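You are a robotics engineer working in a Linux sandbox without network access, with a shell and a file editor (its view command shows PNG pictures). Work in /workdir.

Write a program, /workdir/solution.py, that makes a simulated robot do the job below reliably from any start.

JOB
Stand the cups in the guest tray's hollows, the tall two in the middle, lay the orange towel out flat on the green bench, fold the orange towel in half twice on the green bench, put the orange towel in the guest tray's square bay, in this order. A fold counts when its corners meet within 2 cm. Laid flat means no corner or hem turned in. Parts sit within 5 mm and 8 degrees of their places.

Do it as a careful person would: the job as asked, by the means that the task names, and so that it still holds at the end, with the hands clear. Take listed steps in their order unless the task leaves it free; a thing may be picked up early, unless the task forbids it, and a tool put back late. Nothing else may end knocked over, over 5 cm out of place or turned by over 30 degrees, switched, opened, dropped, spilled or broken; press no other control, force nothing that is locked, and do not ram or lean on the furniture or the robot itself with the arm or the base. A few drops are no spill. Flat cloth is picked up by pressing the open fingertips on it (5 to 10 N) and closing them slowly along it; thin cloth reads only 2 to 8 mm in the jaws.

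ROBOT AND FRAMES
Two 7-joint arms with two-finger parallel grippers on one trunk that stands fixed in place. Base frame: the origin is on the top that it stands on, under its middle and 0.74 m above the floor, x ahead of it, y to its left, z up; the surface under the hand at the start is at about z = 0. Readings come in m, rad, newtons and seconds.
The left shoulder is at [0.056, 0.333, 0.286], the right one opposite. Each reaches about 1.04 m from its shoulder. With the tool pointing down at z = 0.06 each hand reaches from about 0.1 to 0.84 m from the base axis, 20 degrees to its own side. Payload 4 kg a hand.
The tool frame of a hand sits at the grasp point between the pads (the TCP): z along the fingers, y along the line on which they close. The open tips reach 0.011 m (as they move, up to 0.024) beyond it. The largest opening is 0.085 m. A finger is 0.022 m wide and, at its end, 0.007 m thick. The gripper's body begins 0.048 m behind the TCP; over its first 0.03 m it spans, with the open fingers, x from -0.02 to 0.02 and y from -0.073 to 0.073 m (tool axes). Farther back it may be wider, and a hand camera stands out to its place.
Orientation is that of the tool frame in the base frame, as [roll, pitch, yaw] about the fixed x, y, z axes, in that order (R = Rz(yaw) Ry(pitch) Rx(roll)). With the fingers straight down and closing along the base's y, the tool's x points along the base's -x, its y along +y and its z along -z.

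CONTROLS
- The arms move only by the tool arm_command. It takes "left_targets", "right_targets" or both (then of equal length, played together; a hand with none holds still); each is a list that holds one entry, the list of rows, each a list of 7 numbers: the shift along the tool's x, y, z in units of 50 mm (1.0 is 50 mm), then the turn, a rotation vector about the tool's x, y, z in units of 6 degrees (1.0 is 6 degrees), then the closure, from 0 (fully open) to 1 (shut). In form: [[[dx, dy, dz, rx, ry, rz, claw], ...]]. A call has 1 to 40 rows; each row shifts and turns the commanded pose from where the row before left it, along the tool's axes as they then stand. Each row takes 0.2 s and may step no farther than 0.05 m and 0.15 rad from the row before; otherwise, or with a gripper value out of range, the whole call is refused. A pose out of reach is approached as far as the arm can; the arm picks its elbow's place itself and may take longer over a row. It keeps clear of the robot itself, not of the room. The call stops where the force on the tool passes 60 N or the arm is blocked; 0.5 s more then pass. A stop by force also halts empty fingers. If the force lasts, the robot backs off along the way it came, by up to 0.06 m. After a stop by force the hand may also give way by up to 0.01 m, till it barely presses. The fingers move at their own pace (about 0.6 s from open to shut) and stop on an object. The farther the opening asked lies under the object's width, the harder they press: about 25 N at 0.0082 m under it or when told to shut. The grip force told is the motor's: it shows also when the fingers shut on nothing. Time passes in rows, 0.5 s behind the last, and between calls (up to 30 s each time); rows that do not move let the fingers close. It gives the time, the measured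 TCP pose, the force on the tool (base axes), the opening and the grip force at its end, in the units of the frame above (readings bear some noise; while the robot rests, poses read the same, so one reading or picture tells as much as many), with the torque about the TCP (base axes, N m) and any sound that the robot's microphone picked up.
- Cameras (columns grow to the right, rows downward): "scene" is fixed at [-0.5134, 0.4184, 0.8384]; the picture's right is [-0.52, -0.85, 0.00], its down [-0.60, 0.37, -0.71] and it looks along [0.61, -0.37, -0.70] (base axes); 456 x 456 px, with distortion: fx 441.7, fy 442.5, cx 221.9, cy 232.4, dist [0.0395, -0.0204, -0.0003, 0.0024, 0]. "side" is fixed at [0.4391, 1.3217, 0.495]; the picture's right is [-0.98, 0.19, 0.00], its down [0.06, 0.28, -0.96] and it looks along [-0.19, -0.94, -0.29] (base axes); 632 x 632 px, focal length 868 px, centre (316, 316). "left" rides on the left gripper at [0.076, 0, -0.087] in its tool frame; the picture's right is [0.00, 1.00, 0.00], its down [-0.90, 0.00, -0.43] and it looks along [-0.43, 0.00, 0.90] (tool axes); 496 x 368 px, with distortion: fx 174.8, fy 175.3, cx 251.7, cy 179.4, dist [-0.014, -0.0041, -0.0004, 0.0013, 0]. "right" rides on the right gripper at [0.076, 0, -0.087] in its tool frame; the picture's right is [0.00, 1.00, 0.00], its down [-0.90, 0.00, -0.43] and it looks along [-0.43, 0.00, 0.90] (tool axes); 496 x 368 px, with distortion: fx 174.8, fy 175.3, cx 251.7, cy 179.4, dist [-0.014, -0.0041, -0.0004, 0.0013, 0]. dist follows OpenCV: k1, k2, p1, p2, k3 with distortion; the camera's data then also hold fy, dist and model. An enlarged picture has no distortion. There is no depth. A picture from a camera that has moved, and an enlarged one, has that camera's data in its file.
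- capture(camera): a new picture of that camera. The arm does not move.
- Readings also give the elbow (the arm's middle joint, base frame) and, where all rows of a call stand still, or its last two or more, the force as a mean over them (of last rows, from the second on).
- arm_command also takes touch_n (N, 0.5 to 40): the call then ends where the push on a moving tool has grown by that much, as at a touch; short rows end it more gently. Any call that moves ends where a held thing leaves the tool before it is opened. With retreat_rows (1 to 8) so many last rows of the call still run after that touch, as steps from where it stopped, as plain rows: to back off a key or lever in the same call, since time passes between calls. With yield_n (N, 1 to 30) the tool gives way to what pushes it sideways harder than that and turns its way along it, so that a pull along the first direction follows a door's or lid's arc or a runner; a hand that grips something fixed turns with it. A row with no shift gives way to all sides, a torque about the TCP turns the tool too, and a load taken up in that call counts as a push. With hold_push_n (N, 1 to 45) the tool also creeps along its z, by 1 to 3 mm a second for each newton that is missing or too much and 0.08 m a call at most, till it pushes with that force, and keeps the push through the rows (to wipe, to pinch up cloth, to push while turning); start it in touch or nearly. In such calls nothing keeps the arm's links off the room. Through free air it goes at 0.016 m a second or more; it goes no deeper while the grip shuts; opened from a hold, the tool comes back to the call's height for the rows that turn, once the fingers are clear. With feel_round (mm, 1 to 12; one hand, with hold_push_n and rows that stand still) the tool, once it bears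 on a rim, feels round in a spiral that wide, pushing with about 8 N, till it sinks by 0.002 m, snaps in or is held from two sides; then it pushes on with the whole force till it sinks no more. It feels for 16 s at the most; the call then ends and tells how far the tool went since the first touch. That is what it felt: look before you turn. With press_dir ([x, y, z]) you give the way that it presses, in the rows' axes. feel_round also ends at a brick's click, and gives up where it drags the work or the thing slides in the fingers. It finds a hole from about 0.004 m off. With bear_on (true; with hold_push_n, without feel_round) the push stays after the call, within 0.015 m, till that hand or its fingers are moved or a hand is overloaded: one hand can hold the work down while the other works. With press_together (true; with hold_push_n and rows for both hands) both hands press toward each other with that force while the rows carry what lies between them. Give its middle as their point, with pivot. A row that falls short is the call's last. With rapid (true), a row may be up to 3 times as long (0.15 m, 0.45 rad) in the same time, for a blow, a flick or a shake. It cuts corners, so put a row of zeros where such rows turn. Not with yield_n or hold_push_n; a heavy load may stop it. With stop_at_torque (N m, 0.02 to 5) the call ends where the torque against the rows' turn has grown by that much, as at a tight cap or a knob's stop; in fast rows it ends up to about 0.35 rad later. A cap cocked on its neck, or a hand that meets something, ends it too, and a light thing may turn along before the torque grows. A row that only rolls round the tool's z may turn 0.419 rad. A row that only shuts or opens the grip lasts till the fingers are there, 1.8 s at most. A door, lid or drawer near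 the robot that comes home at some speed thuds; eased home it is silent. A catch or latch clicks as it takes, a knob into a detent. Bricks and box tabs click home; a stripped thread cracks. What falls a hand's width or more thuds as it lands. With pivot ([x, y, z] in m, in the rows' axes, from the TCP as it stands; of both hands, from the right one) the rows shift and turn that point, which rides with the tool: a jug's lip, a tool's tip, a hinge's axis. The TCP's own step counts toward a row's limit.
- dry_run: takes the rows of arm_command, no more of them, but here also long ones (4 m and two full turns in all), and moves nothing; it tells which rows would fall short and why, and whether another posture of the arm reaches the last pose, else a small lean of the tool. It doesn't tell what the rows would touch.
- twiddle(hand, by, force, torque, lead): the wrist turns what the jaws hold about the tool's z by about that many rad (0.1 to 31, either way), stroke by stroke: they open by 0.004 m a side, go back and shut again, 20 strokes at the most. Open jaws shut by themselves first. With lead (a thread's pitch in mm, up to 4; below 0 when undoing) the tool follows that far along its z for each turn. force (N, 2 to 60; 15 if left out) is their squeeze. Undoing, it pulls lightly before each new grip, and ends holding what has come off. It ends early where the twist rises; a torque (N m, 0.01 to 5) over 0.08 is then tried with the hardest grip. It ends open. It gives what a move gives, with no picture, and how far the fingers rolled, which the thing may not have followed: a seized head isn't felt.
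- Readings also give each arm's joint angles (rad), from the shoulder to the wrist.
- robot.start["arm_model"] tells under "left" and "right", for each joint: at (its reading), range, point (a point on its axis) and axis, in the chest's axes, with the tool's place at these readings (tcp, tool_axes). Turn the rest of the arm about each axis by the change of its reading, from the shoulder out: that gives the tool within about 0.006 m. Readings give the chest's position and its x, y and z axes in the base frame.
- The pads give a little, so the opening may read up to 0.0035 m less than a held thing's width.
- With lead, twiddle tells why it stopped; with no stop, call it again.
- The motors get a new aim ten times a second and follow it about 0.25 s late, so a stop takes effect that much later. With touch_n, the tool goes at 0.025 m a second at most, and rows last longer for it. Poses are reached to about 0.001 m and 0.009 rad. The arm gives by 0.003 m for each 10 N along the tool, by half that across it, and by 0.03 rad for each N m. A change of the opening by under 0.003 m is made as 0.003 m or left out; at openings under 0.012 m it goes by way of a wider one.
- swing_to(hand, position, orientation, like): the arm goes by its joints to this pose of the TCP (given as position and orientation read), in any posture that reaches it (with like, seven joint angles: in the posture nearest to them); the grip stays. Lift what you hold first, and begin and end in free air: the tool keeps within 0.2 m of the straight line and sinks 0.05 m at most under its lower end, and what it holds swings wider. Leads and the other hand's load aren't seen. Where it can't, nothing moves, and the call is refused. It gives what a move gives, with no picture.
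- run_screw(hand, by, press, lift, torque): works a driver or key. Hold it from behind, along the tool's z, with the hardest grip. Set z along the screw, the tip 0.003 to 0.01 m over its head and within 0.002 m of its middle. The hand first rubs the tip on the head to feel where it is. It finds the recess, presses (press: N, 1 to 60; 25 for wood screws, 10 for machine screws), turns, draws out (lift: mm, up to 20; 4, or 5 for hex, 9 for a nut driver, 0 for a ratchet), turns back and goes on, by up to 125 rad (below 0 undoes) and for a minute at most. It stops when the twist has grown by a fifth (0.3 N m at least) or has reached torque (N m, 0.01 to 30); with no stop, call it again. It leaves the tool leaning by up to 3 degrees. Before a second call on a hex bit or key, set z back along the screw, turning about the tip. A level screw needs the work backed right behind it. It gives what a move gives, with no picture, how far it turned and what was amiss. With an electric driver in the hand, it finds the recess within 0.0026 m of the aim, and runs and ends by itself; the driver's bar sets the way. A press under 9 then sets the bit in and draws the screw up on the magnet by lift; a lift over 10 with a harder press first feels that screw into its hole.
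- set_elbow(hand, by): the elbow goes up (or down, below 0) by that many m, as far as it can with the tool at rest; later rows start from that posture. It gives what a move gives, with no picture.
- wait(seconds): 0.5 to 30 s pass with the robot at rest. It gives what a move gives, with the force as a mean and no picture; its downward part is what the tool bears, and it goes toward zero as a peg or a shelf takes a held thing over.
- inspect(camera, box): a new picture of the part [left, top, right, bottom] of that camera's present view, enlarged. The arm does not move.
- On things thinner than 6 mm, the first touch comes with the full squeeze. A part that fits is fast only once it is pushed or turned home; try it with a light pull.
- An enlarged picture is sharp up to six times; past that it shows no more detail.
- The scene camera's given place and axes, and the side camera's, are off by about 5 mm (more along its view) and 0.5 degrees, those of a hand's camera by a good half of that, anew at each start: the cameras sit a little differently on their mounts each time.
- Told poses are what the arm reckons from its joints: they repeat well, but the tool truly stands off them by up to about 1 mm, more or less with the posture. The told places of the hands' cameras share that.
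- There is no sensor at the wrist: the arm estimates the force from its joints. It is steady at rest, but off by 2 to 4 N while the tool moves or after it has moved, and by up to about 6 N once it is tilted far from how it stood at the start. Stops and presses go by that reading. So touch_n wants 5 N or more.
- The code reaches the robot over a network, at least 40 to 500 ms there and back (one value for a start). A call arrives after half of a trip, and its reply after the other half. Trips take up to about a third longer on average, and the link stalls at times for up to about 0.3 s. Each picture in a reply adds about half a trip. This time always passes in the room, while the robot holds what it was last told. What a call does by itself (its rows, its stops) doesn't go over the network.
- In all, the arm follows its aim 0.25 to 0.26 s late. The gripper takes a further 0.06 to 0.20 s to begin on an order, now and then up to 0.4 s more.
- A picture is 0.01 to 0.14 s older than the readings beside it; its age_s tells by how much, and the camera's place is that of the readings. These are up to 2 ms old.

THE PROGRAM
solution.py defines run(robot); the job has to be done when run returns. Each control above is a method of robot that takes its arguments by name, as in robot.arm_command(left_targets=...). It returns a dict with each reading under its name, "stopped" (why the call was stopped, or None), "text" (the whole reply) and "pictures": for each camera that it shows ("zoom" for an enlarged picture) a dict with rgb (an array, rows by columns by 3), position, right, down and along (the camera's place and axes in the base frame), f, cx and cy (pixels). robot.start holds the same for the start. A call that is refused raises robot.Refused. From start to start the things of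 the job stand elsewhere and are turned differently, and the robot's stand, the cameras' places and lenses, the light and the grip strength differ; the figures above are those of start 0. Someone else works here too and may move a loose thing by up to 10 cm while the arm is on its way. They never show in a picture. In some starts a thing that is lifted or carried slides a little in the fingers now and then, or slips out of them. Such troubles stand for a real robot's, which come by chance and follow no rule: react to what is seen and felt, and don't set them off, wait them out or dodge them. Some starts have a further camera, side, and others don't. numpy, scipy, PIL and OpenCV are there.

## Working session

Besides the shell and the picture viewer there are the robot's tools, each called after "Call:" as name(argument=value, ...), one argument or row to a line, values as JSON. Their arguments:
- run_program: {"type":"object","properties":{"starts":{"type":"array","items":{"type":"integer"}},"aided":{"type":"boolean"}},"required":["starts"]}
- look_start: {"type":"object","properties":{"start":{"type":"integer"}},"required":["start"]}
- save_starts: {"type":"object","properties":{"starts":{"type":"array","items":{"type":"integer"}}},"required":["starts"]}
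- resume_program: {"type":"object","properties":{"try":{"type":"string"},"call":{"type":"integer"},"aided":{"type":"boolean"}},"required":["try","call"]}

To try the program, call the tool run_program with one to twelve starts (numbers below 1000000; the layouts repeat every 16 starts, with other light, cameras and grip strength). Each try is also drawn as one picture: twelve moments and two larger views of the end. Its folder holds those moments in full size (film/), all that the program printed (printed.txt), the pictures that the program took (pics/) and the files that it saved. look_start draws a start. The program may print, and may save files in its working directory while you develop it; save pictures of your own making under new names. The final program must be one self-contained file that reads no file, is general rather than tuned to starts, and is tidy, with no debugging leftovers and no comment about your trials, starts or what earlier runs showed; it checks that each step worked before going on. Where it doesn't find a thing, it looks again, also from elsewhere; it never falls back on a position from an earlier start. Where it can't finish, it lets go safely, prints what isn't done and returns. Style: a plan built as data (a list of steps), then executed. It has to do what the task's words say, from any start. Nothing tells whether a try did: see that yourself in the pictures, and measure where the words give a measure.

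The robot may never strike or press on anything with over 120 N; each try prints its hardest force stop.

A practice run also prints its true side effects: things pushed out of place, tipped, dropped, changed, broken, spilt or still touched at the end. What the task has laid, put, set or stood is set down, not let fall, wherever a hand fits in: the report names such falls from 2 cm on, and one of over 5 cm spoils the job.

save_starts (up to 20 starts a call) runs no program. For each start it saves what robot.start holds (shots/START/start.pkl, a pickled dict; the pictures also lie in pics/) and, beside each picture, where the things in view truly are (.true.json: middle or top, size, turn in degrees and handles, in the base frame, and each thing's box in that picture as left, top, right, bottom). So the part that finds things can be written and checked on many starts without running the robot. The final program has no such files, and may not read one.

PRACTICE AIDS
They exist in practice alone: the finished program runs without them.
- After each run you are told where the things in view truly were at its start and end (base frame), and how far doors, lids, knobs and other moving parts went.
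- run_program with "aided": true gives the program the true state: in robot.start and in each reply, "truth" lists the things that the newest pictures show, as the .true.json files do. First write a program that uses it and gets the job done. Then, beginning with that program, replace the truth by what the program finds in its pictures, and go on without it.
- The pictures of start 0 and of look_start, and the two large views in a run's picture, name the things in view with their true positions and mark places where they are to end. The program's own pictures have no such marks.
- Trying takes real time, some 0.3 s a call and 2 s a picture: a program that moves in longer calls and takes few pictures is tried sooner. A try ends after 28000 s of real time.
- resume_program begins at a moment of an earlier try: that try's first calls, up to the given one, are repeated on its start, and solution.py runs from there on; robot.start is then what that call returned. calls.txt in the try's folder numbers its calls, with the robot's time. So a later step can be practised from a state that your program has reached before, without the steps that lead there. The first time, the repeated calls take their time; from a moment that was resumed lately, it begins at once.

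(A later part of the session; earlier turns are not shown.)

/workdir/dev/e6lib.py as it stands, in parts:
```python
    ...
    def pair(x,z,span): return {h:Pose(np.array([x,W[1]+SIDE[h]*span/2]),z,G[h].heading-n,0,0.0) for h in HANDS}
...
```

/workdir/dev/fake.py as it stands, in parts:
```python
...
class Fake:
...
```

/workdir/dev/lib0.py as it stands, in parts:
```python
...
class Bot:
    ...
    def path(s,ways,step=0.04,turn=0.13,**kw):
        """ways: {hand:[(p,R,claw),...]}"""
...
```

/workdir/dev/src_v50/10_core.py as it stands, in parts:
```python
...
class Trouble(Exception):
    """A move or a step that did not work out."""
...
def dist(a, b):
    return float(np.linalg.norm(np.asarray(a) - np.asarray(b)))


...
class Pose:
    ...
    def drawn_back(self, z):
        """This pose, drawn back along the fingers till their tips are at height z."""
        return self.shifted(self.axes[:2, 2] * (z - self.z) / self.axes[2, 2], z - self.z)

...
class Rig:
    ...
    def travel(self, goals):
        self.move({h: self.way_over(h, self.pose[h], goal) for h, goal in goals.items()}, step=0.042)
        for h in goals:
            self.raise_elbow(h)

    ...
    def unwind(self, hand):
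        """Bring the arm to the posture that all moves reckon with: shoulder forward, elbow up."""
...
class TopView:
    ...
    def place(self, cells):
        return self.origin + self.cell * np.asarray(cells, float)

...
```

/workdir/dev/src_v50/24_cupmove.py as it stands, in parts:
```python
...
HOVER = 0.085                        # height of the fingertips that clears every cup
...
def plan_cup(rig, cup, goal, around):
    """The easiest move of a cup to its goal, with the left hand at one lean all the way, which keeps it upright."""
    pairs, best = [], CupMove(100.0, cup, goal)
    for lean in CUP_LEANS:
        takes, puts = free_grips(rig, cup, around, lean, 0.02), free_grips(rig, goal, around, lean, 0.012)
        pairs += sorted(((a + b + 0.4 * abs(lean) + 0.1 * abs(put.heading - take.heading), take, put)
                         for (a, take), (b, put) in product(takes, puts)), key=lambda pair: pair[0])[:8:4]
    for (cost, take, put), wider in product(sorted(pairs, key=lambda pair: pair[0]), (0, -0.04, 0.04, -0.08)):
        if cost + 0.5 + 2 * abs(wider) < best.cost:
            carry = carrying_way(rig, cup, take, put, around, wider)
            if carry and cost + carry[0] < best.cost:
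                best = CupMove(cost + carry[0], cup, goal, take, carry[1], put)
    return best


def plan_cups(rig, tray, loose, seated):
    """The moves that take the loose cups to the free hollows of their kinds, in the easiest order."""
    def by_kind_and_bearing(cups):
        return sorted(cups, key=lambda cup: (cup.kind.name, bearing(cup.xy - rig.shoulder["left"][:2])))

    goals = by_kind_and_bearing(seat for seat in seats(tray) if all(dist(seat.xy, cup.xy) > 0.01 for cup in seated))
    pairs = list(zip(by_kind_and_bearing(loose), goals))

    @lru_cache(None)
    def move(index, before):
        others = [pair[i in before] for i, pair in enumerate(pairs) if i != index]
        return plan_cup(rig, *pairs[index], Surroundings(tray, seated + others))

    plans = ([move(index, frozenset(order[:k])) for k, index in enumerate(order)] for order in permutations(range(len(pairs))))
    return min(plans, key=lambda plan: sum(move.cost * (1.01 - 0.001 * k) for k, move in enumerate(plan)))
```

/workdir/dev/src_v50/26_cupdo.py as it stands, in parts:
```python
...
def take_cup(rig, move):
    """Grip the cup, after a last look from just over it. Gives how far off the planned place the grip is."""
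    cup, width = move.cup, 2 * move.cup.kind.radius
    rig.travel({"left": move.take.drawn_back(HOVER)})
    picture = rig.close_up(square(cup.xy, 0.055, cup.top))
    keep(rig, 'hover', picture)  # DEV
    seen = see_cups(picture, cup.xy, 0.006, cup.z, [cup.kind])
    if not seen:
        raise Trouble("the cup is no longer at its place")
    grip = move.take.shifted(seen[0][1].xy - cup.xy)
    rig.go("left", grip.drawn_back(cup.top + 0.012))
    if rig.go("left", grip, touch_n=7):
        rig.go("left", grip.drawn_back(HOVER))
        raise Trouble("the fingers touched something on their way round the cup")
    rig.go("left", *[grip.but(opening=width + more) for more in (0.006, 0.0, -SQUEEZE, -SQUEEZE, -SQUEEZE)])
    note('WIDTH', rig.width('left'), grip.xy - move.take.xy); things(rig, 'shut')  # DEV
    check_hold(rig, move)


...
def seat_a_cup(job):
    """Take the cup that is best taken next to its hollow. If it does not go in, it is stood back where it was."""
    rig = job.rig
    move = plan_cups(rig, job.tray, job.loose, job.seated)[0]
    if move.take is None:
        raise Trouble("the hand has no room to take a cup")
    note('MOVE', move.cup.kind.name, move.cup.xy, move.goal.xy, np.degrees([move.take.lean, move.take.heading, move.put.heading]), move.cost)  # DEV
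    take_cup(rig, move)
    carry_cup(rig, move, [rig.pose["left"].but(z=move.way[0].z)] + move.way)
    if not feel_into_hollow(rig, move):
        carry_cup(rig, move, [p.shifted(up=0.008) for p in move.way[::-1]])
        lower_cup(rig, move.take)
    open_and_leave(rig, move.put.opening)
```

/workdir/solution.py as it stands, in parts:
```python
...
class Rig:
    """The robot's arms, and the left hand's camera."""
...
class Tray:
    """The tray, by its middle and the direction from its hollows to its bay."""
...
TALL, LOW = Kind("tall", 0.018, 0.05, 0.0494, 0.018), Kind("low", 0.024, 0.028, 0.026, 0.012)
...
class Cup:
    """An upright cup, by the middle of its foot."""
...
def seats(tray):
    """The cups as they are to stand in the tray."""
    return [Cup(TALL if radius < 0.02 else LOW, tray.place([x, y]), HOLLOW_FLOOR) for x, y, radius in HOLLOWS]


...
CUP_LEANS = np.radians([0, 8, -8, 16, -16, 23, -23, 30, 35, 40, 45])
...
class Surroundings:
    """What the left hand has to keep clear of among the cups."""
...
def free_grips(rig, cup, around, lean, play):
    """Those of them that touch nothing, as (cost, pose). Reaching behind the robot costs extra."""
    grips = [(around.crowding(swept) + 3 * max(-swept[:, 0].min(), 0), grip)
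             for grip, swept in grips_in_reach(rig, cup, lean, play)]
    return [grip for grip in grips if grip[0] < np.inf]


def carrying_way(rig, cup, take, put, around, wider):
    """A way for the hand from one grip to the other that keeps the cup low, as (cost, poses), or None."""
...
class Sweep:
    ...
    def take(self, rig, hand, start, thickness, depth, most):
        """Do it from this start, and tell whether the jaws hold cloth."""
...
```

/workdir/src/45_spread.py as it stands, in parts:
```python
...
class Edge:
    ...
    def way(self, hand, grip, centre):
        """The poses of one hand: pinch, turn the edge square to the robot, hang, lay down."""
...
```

```bash
cd /workdir; cat > dev/cp1.py <<'EOF'
import sys,os,glob,time; sys.path[:0]=['/workdir','/workdir/dev']; os.chdir('/workdir/tmp')
import solution as S,fake,numpy as np
from solution import *
rig=Rig(fake.Fake(6,[])); tray=Tray(np.array([0.3712,0.23]),0.0)
cup=Cup(LOW,np.array([0.0738,0.2316])); st=seats(tray)
for others in ([],[st[0],st[1],st[3]]):
  around=Surroundings(tray,others)
  for lean in CUP_LEANS[-2:]:
    takes, puts = free_grips(rig, cup, around, lean, 0.02), free_grips(rig, st[2], around, lean, 0.012)
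    pairs=sorted(((a + b + 0.4 * abs(lean) + 0.1 * abs(put.heading - take.heading), take, put) for (a, take), (b, put) in product(takes, puts)), key=lambda pair: pair[0])
    for k,(c,t,p) in enumerate(pairs[:14]):
        print(k,round(c,2),np.degrees([lean,t.heading,p.heading]).round(),[(lambda w:w and round(w[0],1))(carrying_way(rig,cup,t,p,around,w)) for w in (0,-0.04,0.04,-0.08,0.08)])
EOF
python3 dev/cp1.py
```

```text
0 0.77 [ 40. -45. -15.] [np.float64(0.6), np.float64(0.6), np.float64(0.7), np.float64(0.7), np.float64(0.8)]
1 0.79 [ 40. -45.  -5.] [np.float64(0.6), np.float64(0.6), np.float64(0.7), np.float64(0.7), np.float64(0.8)]
2 0.81 [ 40. -45.   5.] [np.float64(0.6), np.float64(0.6), np.float64(0.7), np.float64(0.7), np.float64(0.8)]
3 0.83 [ 40. -45.  15.] [np.float64(0.5), np.float64(0.6), np.float64(0.7), np.float64(0.7), np.float64(0.8)]
4 0.84 [ 40. -45.  25.] [np.float64(0.5), np.float64(0.6), np.float64(0.6), np.float64(0.7), np.float64(0.8)]
5 0.85 [ 40. -35. -15.] [np.float64(0.6), np.float64(0.6), np.float64(0.7), np.float64(0.7), np.float64(0.8)]
6 0.86 [ 40. -45.  35.] [np.float64(0.5), np.float64(0.6), np.float64(0.6), np.float64(0.7), np.float64(0.8)]
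7 0.86 [ 40. -35.  -5.] [np.float64(0.6), np.float64(0.6), np.float64(0.7), np.float64(0.7), np.float64(0.8)]
8 0.88 [ 40. -45.  45.] [np.float64(0.5), np.float64(0.6), np.float64(0.6), np.float64(0.7), np.float64(0.7)]
9 0.88 [ 40. -35.   5.] [np.float64(0.6), np.float64(0.6), np.float64(0.7), np.float64(0.7), np.float64(0.8)]
10 0.9 [ 40. -45.  55.] [np.float64(0.5), np.float64(0.6), np.float64(0.6), np.float64(0.7), np.float64(0.7)]
11 0.9 [ 40. -35.  15.] [np.float64(0.6), np.float64(0.6), np.float64(0.7), np.float64(0.7), np.float64(0.8)]
12 0.91 [ 40. -45.  65.] [np.float64(0.5), np.float64(0.6), np.float64(0.6), np.float64(0.7), np.float64(0.7)]
13 0.92 [ 40. -35.  25.] [np.float64(0.5), np.float64(0.6), np.float64(0.7), np.float64(0.7), np.float64(0.8)]
0 0.81 [ 45. -45. -15.] [np.float64(0.6), np.float64(0.6), np.float64(0.7), np.float64(0.7), np.float64(0.8)]
1 0.82 [ 45. -45.  -5.] [np.float64(0.6), np.float64(0.6), np.float64(0.7), np.float64(0.7), np.float64(0.8)]
2 0.84 [ 45. -45.   5.] [np.float64(0.6), np.float64(0.6), np.float64(0.7), np.float64(0.7), np.float64(0.8)]
3 0.86 [ 45. -45.  15.] [np.float64(0.5), np.float64(0.6), np.float64(0.7), np.float64(0.7), np.float64(0.8)]
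4 0.88 [ 45. -45.  25.] [np.float64(0.5), np.float64(0.6), np.float64(0.6), np.float64(0.7), np.float64(0.8)]
5 0.88 [ 45. -35. -15.] [np.float64(0.6), np.float64(0.6), np.float64(0.7), np.float64(0.7), np.float64(0.8)]
6 0.89 [ 45. -45.  35.] [np.float64(0.5), np.float64(0.6), np.float64(0.6), np.float64(0.7), np.float64(0.8)]
7 0.89 [ 45. -35.  -5.] [np.float64(0.6), np.float64(0.6), np.float64(0.7), np.float64(0.7), np.float64(0.8)]
8 0.91 [ 45. -45.  45.] [np.float64(0.5), np.float64(0.6), np.float64(0.6), np.float64(0.7), np.float64(0.7)]
9 0.91 [ 45. -35.   5.] [np.float64(0.6), np.float64(0.6), np.float64(0.7), np.float64(0.7), np.float64(0.8)]
10 0.93 [ 45. -45.  55.] [np.float64(0.5), np.float64(0.6), np.float64(0.6), np.float64(0.7), np.float64(0.7)]
11 0.93 [ 45. -35.  15.] [np.float64(0.6), np.float64(0.6), np.float64(0.7), np.float64(0.7), np.float64(0.8)]
12 0.95 [ 45. -45.  65.] [np.float64(0.5), np.float64(0.6), np.float64(0.6), np.float64(0.7), np.float64(0.7)]
13 0.95 [ 45. -35.  25.] [np.float64(0.5), np.float64(0.6), np.float64(0.7), np.float64(0.7), np.float64(0.8)]
0 1.21 [ 40. -45. 235.] [None, None, None, None, None]
1 1.23 [ 40. -45. 245.] [None, None, None, None, None]
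2 1.24 [ 40. -45. 255.] [None, None, None, None, None]
3 1.25 [ 40. -45. 225.] [None, None, None, None, None]
4 1.26 [ 40. -45. 265.] [None, None, None, None, None]
5 1.28 [ 40. -45. 275.] [None, None, None, None, None]
6 1.28 [ 40. -35. 235.] [None, None, None, None, None]
7 1.3 [ 40. -45. 285.] [None, None, None, None, None]
8 1.3 [ 40. -35. 245.] [None, None, None, None, None]
9 1.31 [ 40. -45. 295.] [None, None, None, None, None]
10 1.32 [ 40. -35. 255.] [None, None, None, None, None]
11 1.33 [ 40. -35. 225.] [None, None, None, None, None]
12 1.34 [ 40. -35. 265.] [None, None, None, None, None]
13 1.35 [ 40. -35. 275.] [None, None, None, None, None]
0 1.24 [ 45. -45. 235.] [None, None, None, None, None]
1 1.26 [ 45. -45. 245.] [None, None, None, None, None]
2 1.28 [ 45. -45. 255.] [None, None, None, None, None]
3 1.28 [ 45. -45. 225.] [None, None, None, None, None]
4 1.29 [ 45. -45. 265.] [None, None, None, None, None]
5 1.31 [ 45. -45. 275.] [None, None, None, None, None]
6 1.31 [ 45. -35. 235.] [None, None, None, None, None]
7 1.33 [ 45. -45. 285.] [None, None, None, None, None]
8 1.33 [ 45. -35. 245.] [None, None, None, None, None]
9 1.35 [ 45. -45. 295.] [None, None, None, None, None]
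10 1.35 [ 45. -35. 255.] [None, None, None, None, None]
11 1.35 [ 45. -35. 225.] [None, None, None, None, None]
12 1.37 [ 45. -35. 265.] [None, None, None, None, None]
13 1.38 [ 45. -35. 275.] [None, None, None, None, None]
```

```bash
cd /workdir; python3 - <<'EOF'
s=open('src/24_cupmove.py').read()
old=s[s.index("        pairs += sorted(((a + b"):s.index("    for (cost, take, put), wider in")]
new='''        both = sorted(((a + b + 0.4 * abs(lean) + 0.1 * abs(put.heading - take.heading), take, put)
                       for (a, take), (b, put) in product(takes, puts)), key=lambda pair: pair[0])
        pairs += both[:8:4] + [pair for pair in both[5:] if abs(pair[1].heading - pair[2].heading) < 1][:1]
'''
s=s.replace(old,new)
s=s.replace('''    return min(plans, key=lambda plan: sum(move.cost * (1.01 - 0.001 * k) for k, move in enumerate(plan)))
''','''    return min(plans, key=lambda plan: sum(move.cost * (1.01 - 0.001 * k) for k, move in enumerate(plan)))


def plan_detour(rig, tray, loose, seated):
    """The easiest move of a loose cup to the bench before the hollows, from where it can be taken another way."""
    moves = []
    for cup, y in product(loose, (-0.08, 0.0, 0.08)):
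        goal = Cup(cup.kind, tray.place([-0.18, y]))
        if dist(cup.xy, goal.xy) > 0.03:
            moves.append(plan_cup(rig, cup, goal, Surroundings(tray, seated + [other for other in loose if other is not cup])))
    return min(moves, key=lambda move: move.cost)
''')
open('src/24_cupmove.py','w').write(s)
s=open('src/26_cupdo.py').read()
s=s.replace('''    if move.take is None:
        raise Trouble("the hand has no room''','''    if move.take is None:
        move = plan_detour(rig, job.tray, job.loose, job.seated)
    if move.take is None:
        raise Trouble("the hand has no room''')
s=s.replace('''"""Grip the cup, after a last look from just over it. Gives how far off the planned place the grip is."""''','''"""Grip the cup, after a last look from just over it."""''')
s=s.replace('''    rig.travel({"left": move.take.drawn_back(HOVER)})
    picture''','''    rig.unwind("left")
    rig.travel({"left": move.take.drawn_back(HOVER)})
    picture''')
open('src/26_cupdo.py','w').write(s)
EOF
cat dev/passes.py; python3 dev/passes.py 053 53,61; grep -E "^(AREA|HELD|SPAN|EDGE|HANG|TROUBLE)" runs/053_start53/log.txt runs/053_start61/log.txt -h | cut -c1-150
```

```text
import sys,re,ast,glob,numpy as np
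run=sys.argv[1]
for k in sys.argv[2].split(','):
    print('==',k); last=''
    for l in open(f'/workdir/runs/{run}_start{k}/log.txt'):
        if l.startswith('EDGE'):
            l=l.replace('np.float64','').replace('array','')
            P=re.findall(r'xy=\(\[(.*?)\]\).*?heading=\(?([-\d.e]+).*?lean=\(?([-\d.e]+)',l)
            print(' ',l.split()[1],*[f"{np.round([float(x) for x in p[0].split(',')],3).tolist()} h{np.degrees(float(p[1])):.0f} lean{np.degrees(float(p[2])):.0f} |" for p in P],end=' ')
        if l.startswith('HELD'): print(l.strip(),end=' ')
        if l.startswith('TOWEL released'): print('ends',re.findall(r'\| \w (\[.*?\])',last),'\n     ',l.strip()[15:])
        if l.startswith('  t'): last=l
== 53
  False [0.519, -0.167] h138 lean0 | [0.426, -0.28] h-72 lean0 | HELD [0.0033, 0.0] ends ['[0.5321,-0.1521,0.1027]', '[0.4061,-0.2866,0.1027]'] 
      [[0.406, -0.119, 0.002], [0.407, -0.191, 0.001], [0.374, -0.29, 0.001], [0.555, -0.125, 0.008]] 0.28 0.05
  False [0.526, -0.15] h131 lean0 | [0.399, -0.269] h-49 lean0 | HELD [0.0063, 0.0021] ends ['[0.5208,-0.0189,0.1044]', '[0.3813,-0.4798,0.2293]'] 
      [[0.358, 0.04, 0.001], [0.28, -0.041, 0.001], [0.323, 0.025, 0.004], [0.53, 0.004, 0.004]] 0.42 0.03
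  False [0.524, -0.035] h-26 lean0 | [0.317, -0.117] h-101 lean0 | HELD [0.0024, 0.0033] ends ['[0.5477,0.0595,0.1007]', '[0.5505,-0.2194,0.1019]'] 
      [[0.384, -0.038, 0.004], [0.494, -0.235, 0.001], [0.434, -0.145, 0.003], [0.524, 0.081, 0.001]] 0.5 0.027
  False [0.408, -0.05] h48 lean0 | [0.568, -0.193] h-12 lean0 | HELD [0.0024, 0.0024]   False [0.265, 0.048] h63 lean0 | [0.44, -0.032] h-117 lean0 | HELD [0.0024, 0.0063] ends ['[0.5615,0.0378,0.1026]', '[0.5603,-0.1959,0.1023]'] 
      [[0.576, 0.048, 0.001], [0.315, 0.008, 0.001], [0.36, -0.082, 0.002], [0.582, -0.19, 0.001]] 0.7 0.024
  True [0.562, -0.168] h84 lean0 | [0.35, -0.146] h-96 lean0 | HELD [0.0036, 0.0045] ends ['[0.5605,0.0311,0.1028]', '[0.5599,-0.189,0.1024]'] 
      [[0.357, 0.034, 0.001], [0.421, -0.215, 0.001], [0.491, -0.188, 0.003], [0.586, 0.048, 0.001]] 0.69 0.019
  False [0.369, 0.011] h14 lean0 | [0.424, -0.203] h-1 lean0 | HELD [0.0084, 0.0024] ends ['[0.3796,0.48,0.231]', '[0.3041,-0.1394,0.1034]'] 
      [[0.442, -0.142, 0.003], [0.285, -0.139, 0.001], [0.449, -0.198, 0.001], [0.55, -0.009, 0.017]] 0.47 0.031
== 61
  False [0.496, -0.203] h71 lean0 | [0.346, -0.204] h-94 lean7 | HELD [0.0072, 0.0024] ends ['[0.5654,0.025,0.1008]', '[0.5597,-0.1847,0.1014]'] 
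      [[0.379, 0.06, 0.006], [0.401, -0.206, 0.001], [0.549, -0.19, 0.006], [0.566, 0.051, 0.001]] 0.73 0.025
  True [0.393, 0.035] h5 lean0 | [0.412, -0.179] h5 lean0 | HELD [0.0028, 0.0024] ends ['[0.2646,0.0302,0.1034]', '[0.2659,-0.1909,0.1031]'] 
      [[0.255, 0.054, 0.001], [0.251, -0.215, 0.001], [0.52, -0.214, 0.002], [0.482, 0.049, 0.014]] 0.87 0.021
  False [0.478, 0.023] h8 lean0 | [0.51, -0.193] h-7 lean0 | HELD [0.006, 0.0068] ends ['[0.5199,-0.0194,0.103]', '[0.3786,-0.4815,0.2324]'] 
      [[0.329, -0.017, 0.001], [0.248, 0.013, 0.001], [0.388, -0.015, 0.003], [0.554, 0.011, 0.001]] 0.6 0.028
  False [0.305, 0.077] h101 lean0 | [0.531, 0.004] h-109 lean0 | HELD [0.0024, 0.0028] ends ['[0.5517,0.0658,0.1019]', '[0.5598,-0.2291,0.1018]'] 
      [[0.536, 0.002, 0.001], [0.441, 0.091, 0.001], [0.331, -0.141, 0.001], [0.574, -0.238, 0.006]] 0.82 0.018
  True [0.36, -0.14] h69 lean0 | [0.556, -0.217] h-111 lean0 | HELD [0.0024, 0.0028] ends ['[0.2647,0.0285,0.1024]', '[0.2664,-0.1888,0.1029]'] 
      [[0.477, -0.193, 0.001], [0.499, 0.024, 0.001], [0.248, 0.054, 0.002], [0.24, -0.206, 0.004]] 0.93 0.021
  False [0.26, 0.029] h-2 lean0 | [0.242, -0.18] h-2 lean8 | HELD [0.0024, 0.0064] ends ['[0.3047,-0.0203,0.104]', '[0.3784,-0.4789,0.2334]'] 
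      [[0.586, 0.051, 0.001], [0.438, -0.006, 0.007], [0.288, 0.0, 0.001], [0.497, -0.025, 0.001]] 0.34 0.027
  False [0.314, -0.011] h104 lean0 | [0.519, -0.058] h-241 lean0 | HELD [0.0024, 0.0] ends ['[0.2946,-0.0153,0.1027]', '[0.5358,-0.0485,0.1029]'] 
      [[0.594, 0.049, 0.001], [0.426, -0.007, 0.006], [0.263, -0.02, 0.001], [0.488, -0.023, 0.001]] 0.36 0.025
AREA 0.0175 [0.0477, 0.1543, 0.179, 0.1617] [0.0213, 0.042, -0.0144, 0.0158] 0.24
EDGE False 0.0265 {'left': Pose(xy=array([ 0.51885236, -0.1671989 ]), z=0.0, heading=np.float64(2.4042676044777784), opening=0.035, lean=np.float64(0.
HELD [0.0033, 0.0]
AREA 0.02 [0.0442, 0.1953, 0.1942, 0.1693] [0.0272, 0.0377, -0.0169, 0.0076] 0.28
EDGE False 0.0521 {'left': Pose(xy=array([ 0.52592344, -0.15049536]), z=0.0, heading=np.float64(2.279271788008014), opening=0.035, lean=np.float64(0.0
HELD [0.0063, 0.0021]
SPAN 0.2006
AREA 0.031 [0.1308, 0.2536, 0.1209, 0.1346] [0.085, 0.0285, 0.0479, 0.0502] 0.42
EDGE False 0.0703 {'left': Pose(xy=array([ 0.52402018, -0.03509083]), z=0.0, heading=np.float64(-0.4543906208824151), opening=0.035, lean=np.float64(0
HELD [0.0024, 0.0033]
SPAN 0.2473
AREA 0.0395 [0.2065, 0.088, 0.2841, 0.2075] [0.0462, 0.0236, 0.0092, 0.058] 0.5
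EDGE False 0.0655 {'left': Pose(xy=array([ 0.40836835, -0.05021415]), z=0.0, heading=np.float64(0.8377494480368539), opening=0.035, lean=np.float64(0.
HELD [0.0024, 0.0024]
SPAN 0.2484
TROUBLE lay the towel flat an arm did not get to its pose
AREA 0.0366 [0.0218, 0.2828, 0.2392, 0.2557] [0.0385, 0.0279, 0.0067, 0.0117] 0.48
EDGE False 0.0696 {'left': Pose(xy=array([0.26530159, 0.04809623]), z=0.0, heading=np.float64(1.0998947717361367), opening=0.035, lean=np.float64(0.0)
HELD [0.0024, 0.0063]
SPAN 0.188
AREA 0.0542 [0.1626, 0.2589, 0.237, 0.264] [0.0199, 0.0033, 0.0024, 0.0109] 0.7
EDGE True 0.0124 {'left': Pose(xy=array([ 0.5621235 , -0.16834972]), z=0.0, heading=1.4663980492065158, opening=0.035, lean=np.float64(0.0), roll=-0.0
HELD [0.0036, 0.0045]
AREA 0.0531 [0.2664, 0.15, 0.2573, 0.228] [0.0101, 0.0243, 0.0109, 0.0013] 0.69
EDGE False 0.1009 {'left': Pose(xy=array([0.36942679, 0.0109927 ]), z=0.0, heading=np.float64(0.24580479011460143), opening=0.035, lean=np.float64(0.0
HELD [0.0084, 0.0024]
AREA 0.0362 [0.2193, 0.1142, 0.113, 0.3089] [0.0718, 0.0163, 0.0426, 0.0405] 0.47
AREA 0.0162 [0.0179, 0.1279, 0.1733, 0.1726] [0.0335, 0.017, -0.007, 0.0226] 0.22
EDGE False 0.0266 {'left': Pose(xy=array([ 0.49605017, -0.20340811]), z=0.0, heading=np.float64(1.2410716938208277), opening=0.035, lean=np.float64(0.
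HELD [0.0072, 0.0024]
SPAN 0.1726
AREA 0.0567 [0.2682, 0.1964, 0.2361, 0.2095] [0.0039, 0.0065, 0.008, 0.0526] 0.73
EDGE True 0.0599 {'left': Pose(xy=array([0.39268177, 0.03524517]), z=0.0, heading=0.0881720793748344, opening=0.035, lean=np.float64(0.0), roll=0.0), 
HELD [0.0028, 0.0024]
AREA 0.0676 [0.2668, 0.2457, 0.2398, 0.2592] [0.0029, 0.0202, 0.0354, 0.0019] 0.87
EDGE False 0.0981 {'left': Pose(xy=array([0.47834236, 0.02325361]), z=0.0, heading=np.float64(0.13141703088396617), opening=0.035, lean=np.float64(0.0
HELD [0.006, 0.0068]
SPAN 0.2254
AREA 0.0465 [0.2326, 0.1186, 0.2728, 0.1499] [0.2171, 0.0278, 0.0511, 0.0157] 0.6
EDGE False 0.0902 {'left': Pose(xy=array([0.30515791, 0.07708262]), z=0.0, heading=np.float64(1.7696864933378844), opening=0.035, lean=np.float64(0.0)
HELD [0.0024, 0.0028]
SPAN 0.2587
AREA 0.0629 [0.262, 0.2648, 0.1666, 0.2639] [0.0016, 0.0211, 0.0406, 0.0311] 0.82
EDGE True 0.0246 {'left': Pose(xy=array([ 0.36001781, -0.14006178]), z=0.0, heading=1.1977308159049844, opening=0.035, lean=np.float64(0.0), roll=0.0)
HELD [0.0024, 0.0028]
AREA 0.0714 [0.2506, 0.237, 0.2568, 0.261] [0.026, 0.025, 0.0297, 0.0056] 0.93
EDGE False 0.088 {'left': Pose(xy=array([0.25994033, 0.02938859]), z=0.0, heading=np.float64(-0.03447993622786494), opening=0.035, lean=np.float64(0.0
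HELD [0.0024, 0.0064]
SPAN 0.2124
AREA 0.0242 [0.1195, 0.1697, 0.095, 0.3226] [0.0379, 0.0741, 0.0382, 0.0121] 0.34
EDGE False 0.0598 {'left': Pose(xy=array([ 0.31414424, -0.01087571]), z=0.0, heading=np.float64(1.8197619715996223), opening=0.035, lean=np.float64(0.
HELD [0.0024, 0.0]
AREA 0.0257 [0.168, 0.159, 0.0807, 0.3459] [0.051, 0.0686, 0.0133, 0.0153] 0.36
```

View /workdir/tmp/m.png

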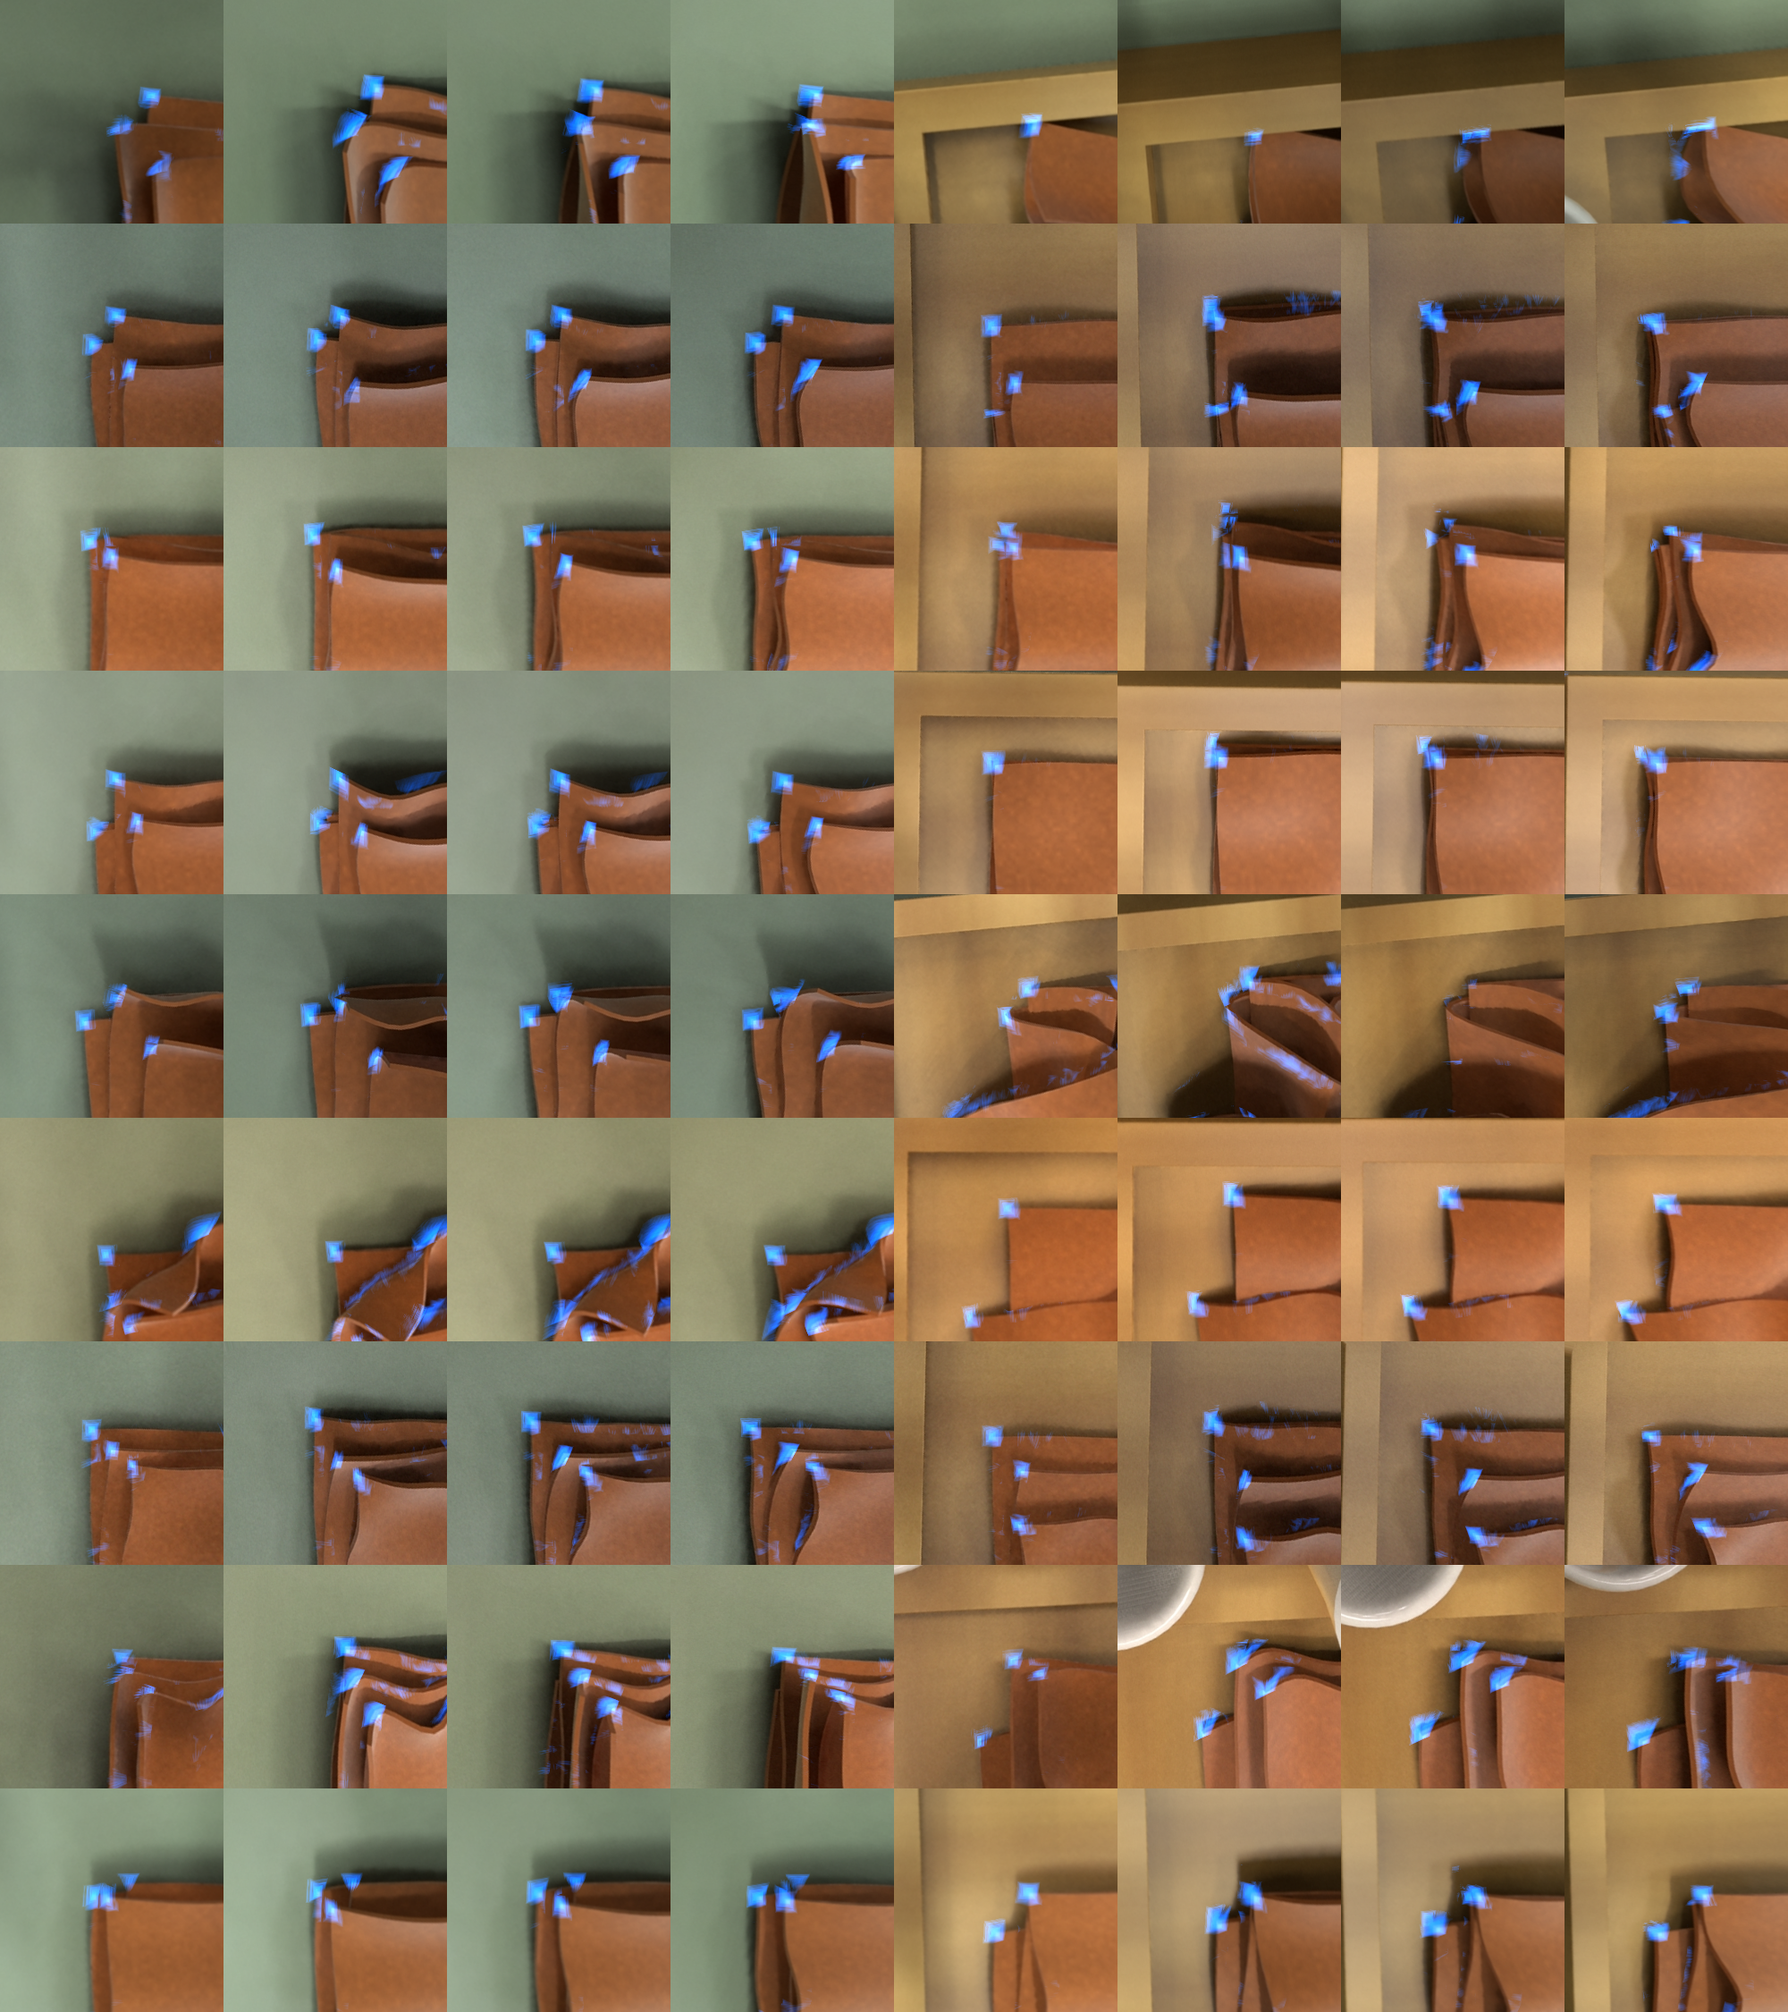

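```bash
cd /workdir; cat > dev/lost.py <<'EOF'
import sys,re,ast,glob,numpy as np
for d in [d for r in sys.argv[1].split(',') for d in sorted(glob.glob(f'/workdir/runs/{r}_*'))]:
    L=open(d+'/log.txt').read().split('\n'); out=[]
    for i,l in enumerate(L):
        if l.startswith('AREA'): out.append(f"[{float(l.split()[1])*1000:.0f}]")
        if l.startswith('HANGOUT'): out.append('HANG')
        if l.startswith('TROUBLE'): out.append('TR')
        if l.startswith('EDGE'):
            s='C' if l.split()[1]=='True' else 'n'; j=i+1; ws=[]; span=''
            while j<len(L) and not L[j].startswith(('AREA','TOWEL released','TROUBLE')):
                if L[j].startswith('HELD'): ws=[ast.literal_eval(L[j][5:])]
                elif L[j].startswith('  t') and ws: ws.append([float(x) for x in re.findall(r' w(\S+)',L[j])[:2]])
                elif L[j].startswith('SPAN'): span=f's{float(L[j][5:])*1000:.0f}'
                j+=1
            if not ws: continue
            W=np.array(ws[:-1] or ws)*1000; lost=[k for k in range(len(W)) if W[k].min()<0.5]
            out.append(f"{s}{W[0,0]:.0f},{W[0,1]:.0f}{span}"+(f" LOST@{lost[0]}" if lost else ''))
    print(d.split('/')[-1],' '.join(out))
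EOF
python3 dev/lost.py 053,049,042,041,040,038; grep -A12 "^HELD \[0.006, 0.0068" runs/053_start61/log.txt | cut -c1-330
```

```text
053_start49 [17] n2,2s191 [62] C2,2 [74] C2,2 [74] n2,5s205 [74]
053_start50 [16] n4,2s171 [58] C2,2 [75]
053_start51 [18] n5,2s200 [60] C2,3 [75]
053_start52 TR [18] n3,2s174 [62] C2,2 [75]
053_start53 [18] n3,0 LOST@0 [20] n6,2s201 LOST@2 [31] n2,3s247 [40] n2,2s248 TR [37] n2,6s188 [54] C4,4 [53] n8,2 LOST@1 [36]
053_start54 TR TR TR TR TR TR TR TR TR
053_start55 [19] n4,2s202 [56] C2,2 [75] C2,2 [76] C2,2 [75] C2,2 [74] C2,2 [75]
053_start56 [19] n3,2s186 [60] C2,2 [75] C2,2 [76]
053_start57 TR [16] n3,2s191 [60] C2,2 [75]
053_start61 [16] n7,2s173 [57] C3,2 [68] n6,7s225 LOST@2 [46] n2,3s259 [63] C2,3 [71] n2,6s212 LOST@2 [24] n2,0 LOST@0 [26]
053_start62 [17] n2,2s175 [55] C2,3 [74] C2,2 [74]
053_start63 [17] n3,2s178 [58] C2,2 [75] C2,2 [74] n2,1 LOST@1 [29] n2,3s204 [56] C2,2 [74] C2,2 [73]
049_start33 [16] n3,3s171 [54] C3,3 [73] C0,3 LOST@0 [72] C3,3 [72] n7,3 LOST@1 [26] n3,2s249 [58] n1,2s261 LOST@2 [24]
049_start34 [17] n3,6s163 [58] C2,2 [77]
049_start35 [18] n3,2s199 [57] C2,2 [76]
049_start36 [18] n4,2s171 [56] n2,7s242 LOST@2 [32] n2,0 LOST@0 [36] n0,2 LOST@0 [37] n2,2s241 [63] C2,2 [72] C2,2 [72]
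049_start37 [17] n3,0 LOST@0 [19] n3,2s174 [53] C2,2 [73] C2,2 [72] C2,2 [73]
049_start39 [18] n4,1 LOST@1 [25] n2,9s284 [33] n2,2s205 [53] n7,2s211 [69] C2,1 [69] n2,2s225 [71] C2,2 [73]
049_start41 [16] n4,2s184 [56] C2,2 [72] C2,2 [73]
049_start42 [17] n4,2s200 [57] C2,2 [75]
049_start43 [18] n4,2s193 [56] C2,2 [73]
049_start44 [17] n3,2s203 [54] C2,2 [73] C2,2 [73] C2,2 [74]
049_start46 [17] n3,2s178 [62] C3,2 [63] C3,2 [73] C3,2 [73] C3,2 [73]
049_start48 [18] n3,2s202 [61] C2,3 [74]
042_start0 [18] n4,0 LOST@0 [20] n2,2s200 [47] n2,2s214 [66] C2,3 [73] n7,2 LOST@1 [46] n2,4s260 [55] C2,2 [70]
042_start1 [17] n8,3s174 [52] n6,4s234 LOST@2 [36] n3,3s270 [45] n2,2s227 [70] n0,2 LOST@0 [75] C2,2 [72] C2,2 [74]
042_start10 [17] n4,0 LOST@0 [19] n4,2s190 [57] C2,2 [74]
042_start11 [18] n4,2s194 [56] C2,3 [74]
042_start14 [17] n3,2s178 [61] C3,2 [76]
042_start3 [18] n10,2s201 [59] C2,2 [75]
042_start4 [18] n3,10s186 [60] C2,2 [75]
042_start5 [17] n3,0 LOST@0 [20] n3,2s185 [58] C2,2 [75] C2,2 [75] C2,2 [74] C3,2 [74] TR
042_start6 [16] n4,2s199 [59] C2,2 [73] C2,2 [73] C2,2 [72] C2,2 [72] C2,2 [72] C2,2 [73]
042_start7 [19] n4,2s204 [56] C2,2 [76]
042_start8 [18] n2,2s215 [60] C2,2 [73] C2,2 [72] C2,2 [70] C3,2 [73] TR
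042_start9 [16] n3,2s197 [56] C2,2 [73] C2,2 [74] C2,2 [74]
041_start0 [18] n4,0 LOST@0 [20] n2,7s190 [55] n2,2s230 [73] C2,2 [74]
041_start1 [17] n4,2s171 [58] C2,2 [76]
041_start10 [17] n4,2s202 [57] C2,2 [74]
041_start11 [18] n4,2s195 [58] C2,2 [75]
041_start13 [16] n9,2s188 [60] C2,3 [73]
041_start3 [18] n3,2s198 [57] C2,2 [75]
041_start4 [18] n4,2s179 [58] C2,2 [76]
041_start5 [17] n4,1s191 [58] C2,3 [75]
041_start6 [16] n4,2s200 [56] C2,2 [72] C2,2 [71] C2,2 [72] C2,2 [71] C2,0 LOST@0 [72]
041_start7 [19] n5,2s204 [57] C2,2 [76]
041_start8 [18] n3,2s187 [49] n2,2s199 [73]
041_start9 [16] n2,2s209 [59] C3,3 [58] C2,2 [75]
040_start0 [18] n3,0 LOST@0 [20] n2,5s174 [49] n2,2s225 [71] C2,2 [73]
040_start1 [17] n2,2s190 [62] C3,5 [58] n2,2s224 [71] n6,5s237 LOST@2 [33] n2,2s235 [62] n0,2 LOST@0 [65]
040_start10 [17] n4,2s192 [56] C2,2 [73] C2,2 [73]
040_start11 [18] n4,2s195 [58] C2,2 [75]
040_start12 [17] n3,0 LOST@0 [21] n3,2s204 [62] n2,7s247 LOST@2 TR [23] n4,2s223 [26] n2,2s164 [55] HANG [49]
040_start2 [17] n3,0 LOST@0 [18] n8,3s176 [57] C3,2 [76]
040_start3 [18] n3,2s199 [59] C2,2 [75] C2,2 [75] n2,6s202 [71] C2,2 [76]
040_start4 [18] n3,2s180 [60] C2,2 [69] C3,2 [70] C3,2 [75] C2,2 [75]
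040_start5 [17] n4,0 LOST@0 [20] n4,2s174 [54] C2,2 [73]
040_start6 [16] n4,2s200 [60] C2,2 [72] C2,2 [72] C2,2 [73]
040_start7 [19] n4,2s210 [57] C2,2 [75]
040_start8 [18] n3,2s178 [58] n2,2s201 [73]
038_start0 [18] n3,0 LOST@0 [20] n4,2s172 [59] C2,2 [73]
038_start1 [17] n4,3s174 [50] n5,2s205 [56] n0,3 LOST@0 [58] n2,2s238 [66] C3,2 [74]
038_start10 [17] n4,2s202 [58] C2,2 [74]
038_start11 [18] n4,2s205 [59] C2,3 [75]
038_start12 [17] n3,0 LOST@0 [20] n4,2s173 [62] C2,3 [74]
038_start2 [17] n3,1 LOST@1 [25] n3,8s290 TR [26] n2,3s241 [46] n2,0 LOST@0 [47] n2,0 LOST@0 [47] n2,1s245 LOST@2 TR [17]
038_start3 [18] n6,2s188 [58] C3,2 [75]
038_start4 [18] n3,2s173 [58] C2,2 [75]
038_start5 [17] n4,0 LOST@0 [19] n3,2s174 [57] C2,2 [73] C2,2 [74] C2,2 [74] C2,2 [74]
038_start6 [16] n8,2s202 [56] C2,2 [73]
038_start7 [19] n4,2s204 [57] C2,2 [75]
038_start8 [18] n3,3s187 [55] C2,2 [72] n7,2s245 LOST@2 [25] n9,4s290 TR [31] n3,4s201 [32] HANG [30]
HELD [0.006, 0.0068]
TOWEL pinched [[0.254, 0.054, 0.001], [0.265, -0.221, 0.001], [0.53, -0.193, 0.023], [0.485, 0.035, 0.013]] 0.83 0.035
  t 317.0 arm | l [0.2307,0.0291,0.3303] F[0.4,-4.4,-1.0] w0.002 g23.9 ez0.70 q[0.5,0.1,-0.6,1.7,0.1,1.4,2.0] | r [0.2305,-0.1888,0.3289] F[-0.9,3.1,-1.4] w0.002 g23.7 ez0.69 q[-0.1,-0.2,-0.6,2.0,-0.1,1.4,2.4]  
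TOWEL hang [[0.198, 0.081, 0.063], [0.236, -0.176, 0.033], [0.255, -0.194, 0.306], [0.252, 0.042, 0.3]] 0.17 0.318
  t 318.7 arm | l [0.2299,0.0324,0.3292] F[-0.2,0.1,-0.4] w0.002 g23.7 ez0.70 q[0.5,0.1,-0.6,1.7,0.1,1.4,2.0] | r [0.2312,-0.1931,0.3294] F[-1.4,-0.4,-2.2] w0.0 g15.8 ez0.69 q[-0.1,-0.3,-0.5,2.0,-0.1,1.4,2.5] stopped in row 4 (left hand): the force on the tool changed by as much as was asked; the c 
SPAN 0.2254
  t 322.1 arm | l [0.2314,0.032,0.3288] F[-0.6,0.5,-0.2] w0.002 g24.0 ez0.70 q[0.5,0.1,-0.6,1.7,0.1,1.4,2.0] | r [0.3785,-0.4819,0.2323] F[-0.1,-0.5,1.6] w0.0848 g0.0 ez0.70 q[-0.5,0.2,-0.1,1.9,0.0,1.0,2.9]  
  t 327.2 arm | l [0.5207,-0.0187,0.0516] F[-0.5,-0.7,0.4] w0.002 g23.5 ez0.54 q[0.4,0.9,-0.4,1.3,0.4,1.0,2.2] | r [0.3786,-0.4815,0.2325] F[0.0,-0.6,1.5] w0.0848 g0.0 ez0.70 q[-0.5,0.2,-0.1,1.9,0.0,1.0,2.8]  
  t 330.9 arm | l [0.5199,-0.0194,0.103] F[0.2,-0.6,-0.7] w0.0348 g0.0 ez0.56 q[0.4,0.9,-0.5,1.3,0.4,1.1,2.2] | r [0.3786,-0.4815,0.2324] F[0.0,-0.6,1.6] w0.0848 g0.1 ez0.70 q[-0.5,0.2,-0.1,1.9,0.0,1.0,2.8]  
TOWEL released [[0.329, -0.017, 0.001], [0.248, 0.013, 0.001], [0.388, -0.015, 0.003], [0.554, 0.011, 0.001]] 0.6 0.028
  t 334.2 arm | l [0.4498,-0.0806,0.3407] F[1.4,-1.0,-0.8] w0.0852 g0.0 ez0.61 q[0.6,0.7,-0.6,0.8,0.3,1.7,2.3] | r [0.3786,-0.4815,0.2324] F[0.1,-0.5,1.6] w0.0848 g0.2 ez0.70 q[-0.5,0.2,-0.1,1.9,0.0,1.0,2.8]  
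  t 337.1 arm | l [0.4012,-0.0086,0.3412] F[0.9,-1.0,-0.6] w0.0852 g0.1 ez0.66 q[0.4,0.5,-0.6,1.2,0.3,1.5,2.2] | r [0.3786,-0.4815,0.2324] F[0.0,-0.6,1.6] w0.0848 g0.0 ez0.70 q[-0.5,0.2,-0.1,1.9,0.0,1.0,2.8]  
TOWEL s [[0.329, -0.017, 0.001], [0.248, 0.013, 0.001], [0.388, -0.015, 0.003], [0.554, 0.011, 0.001]] 0.6 0.028
```

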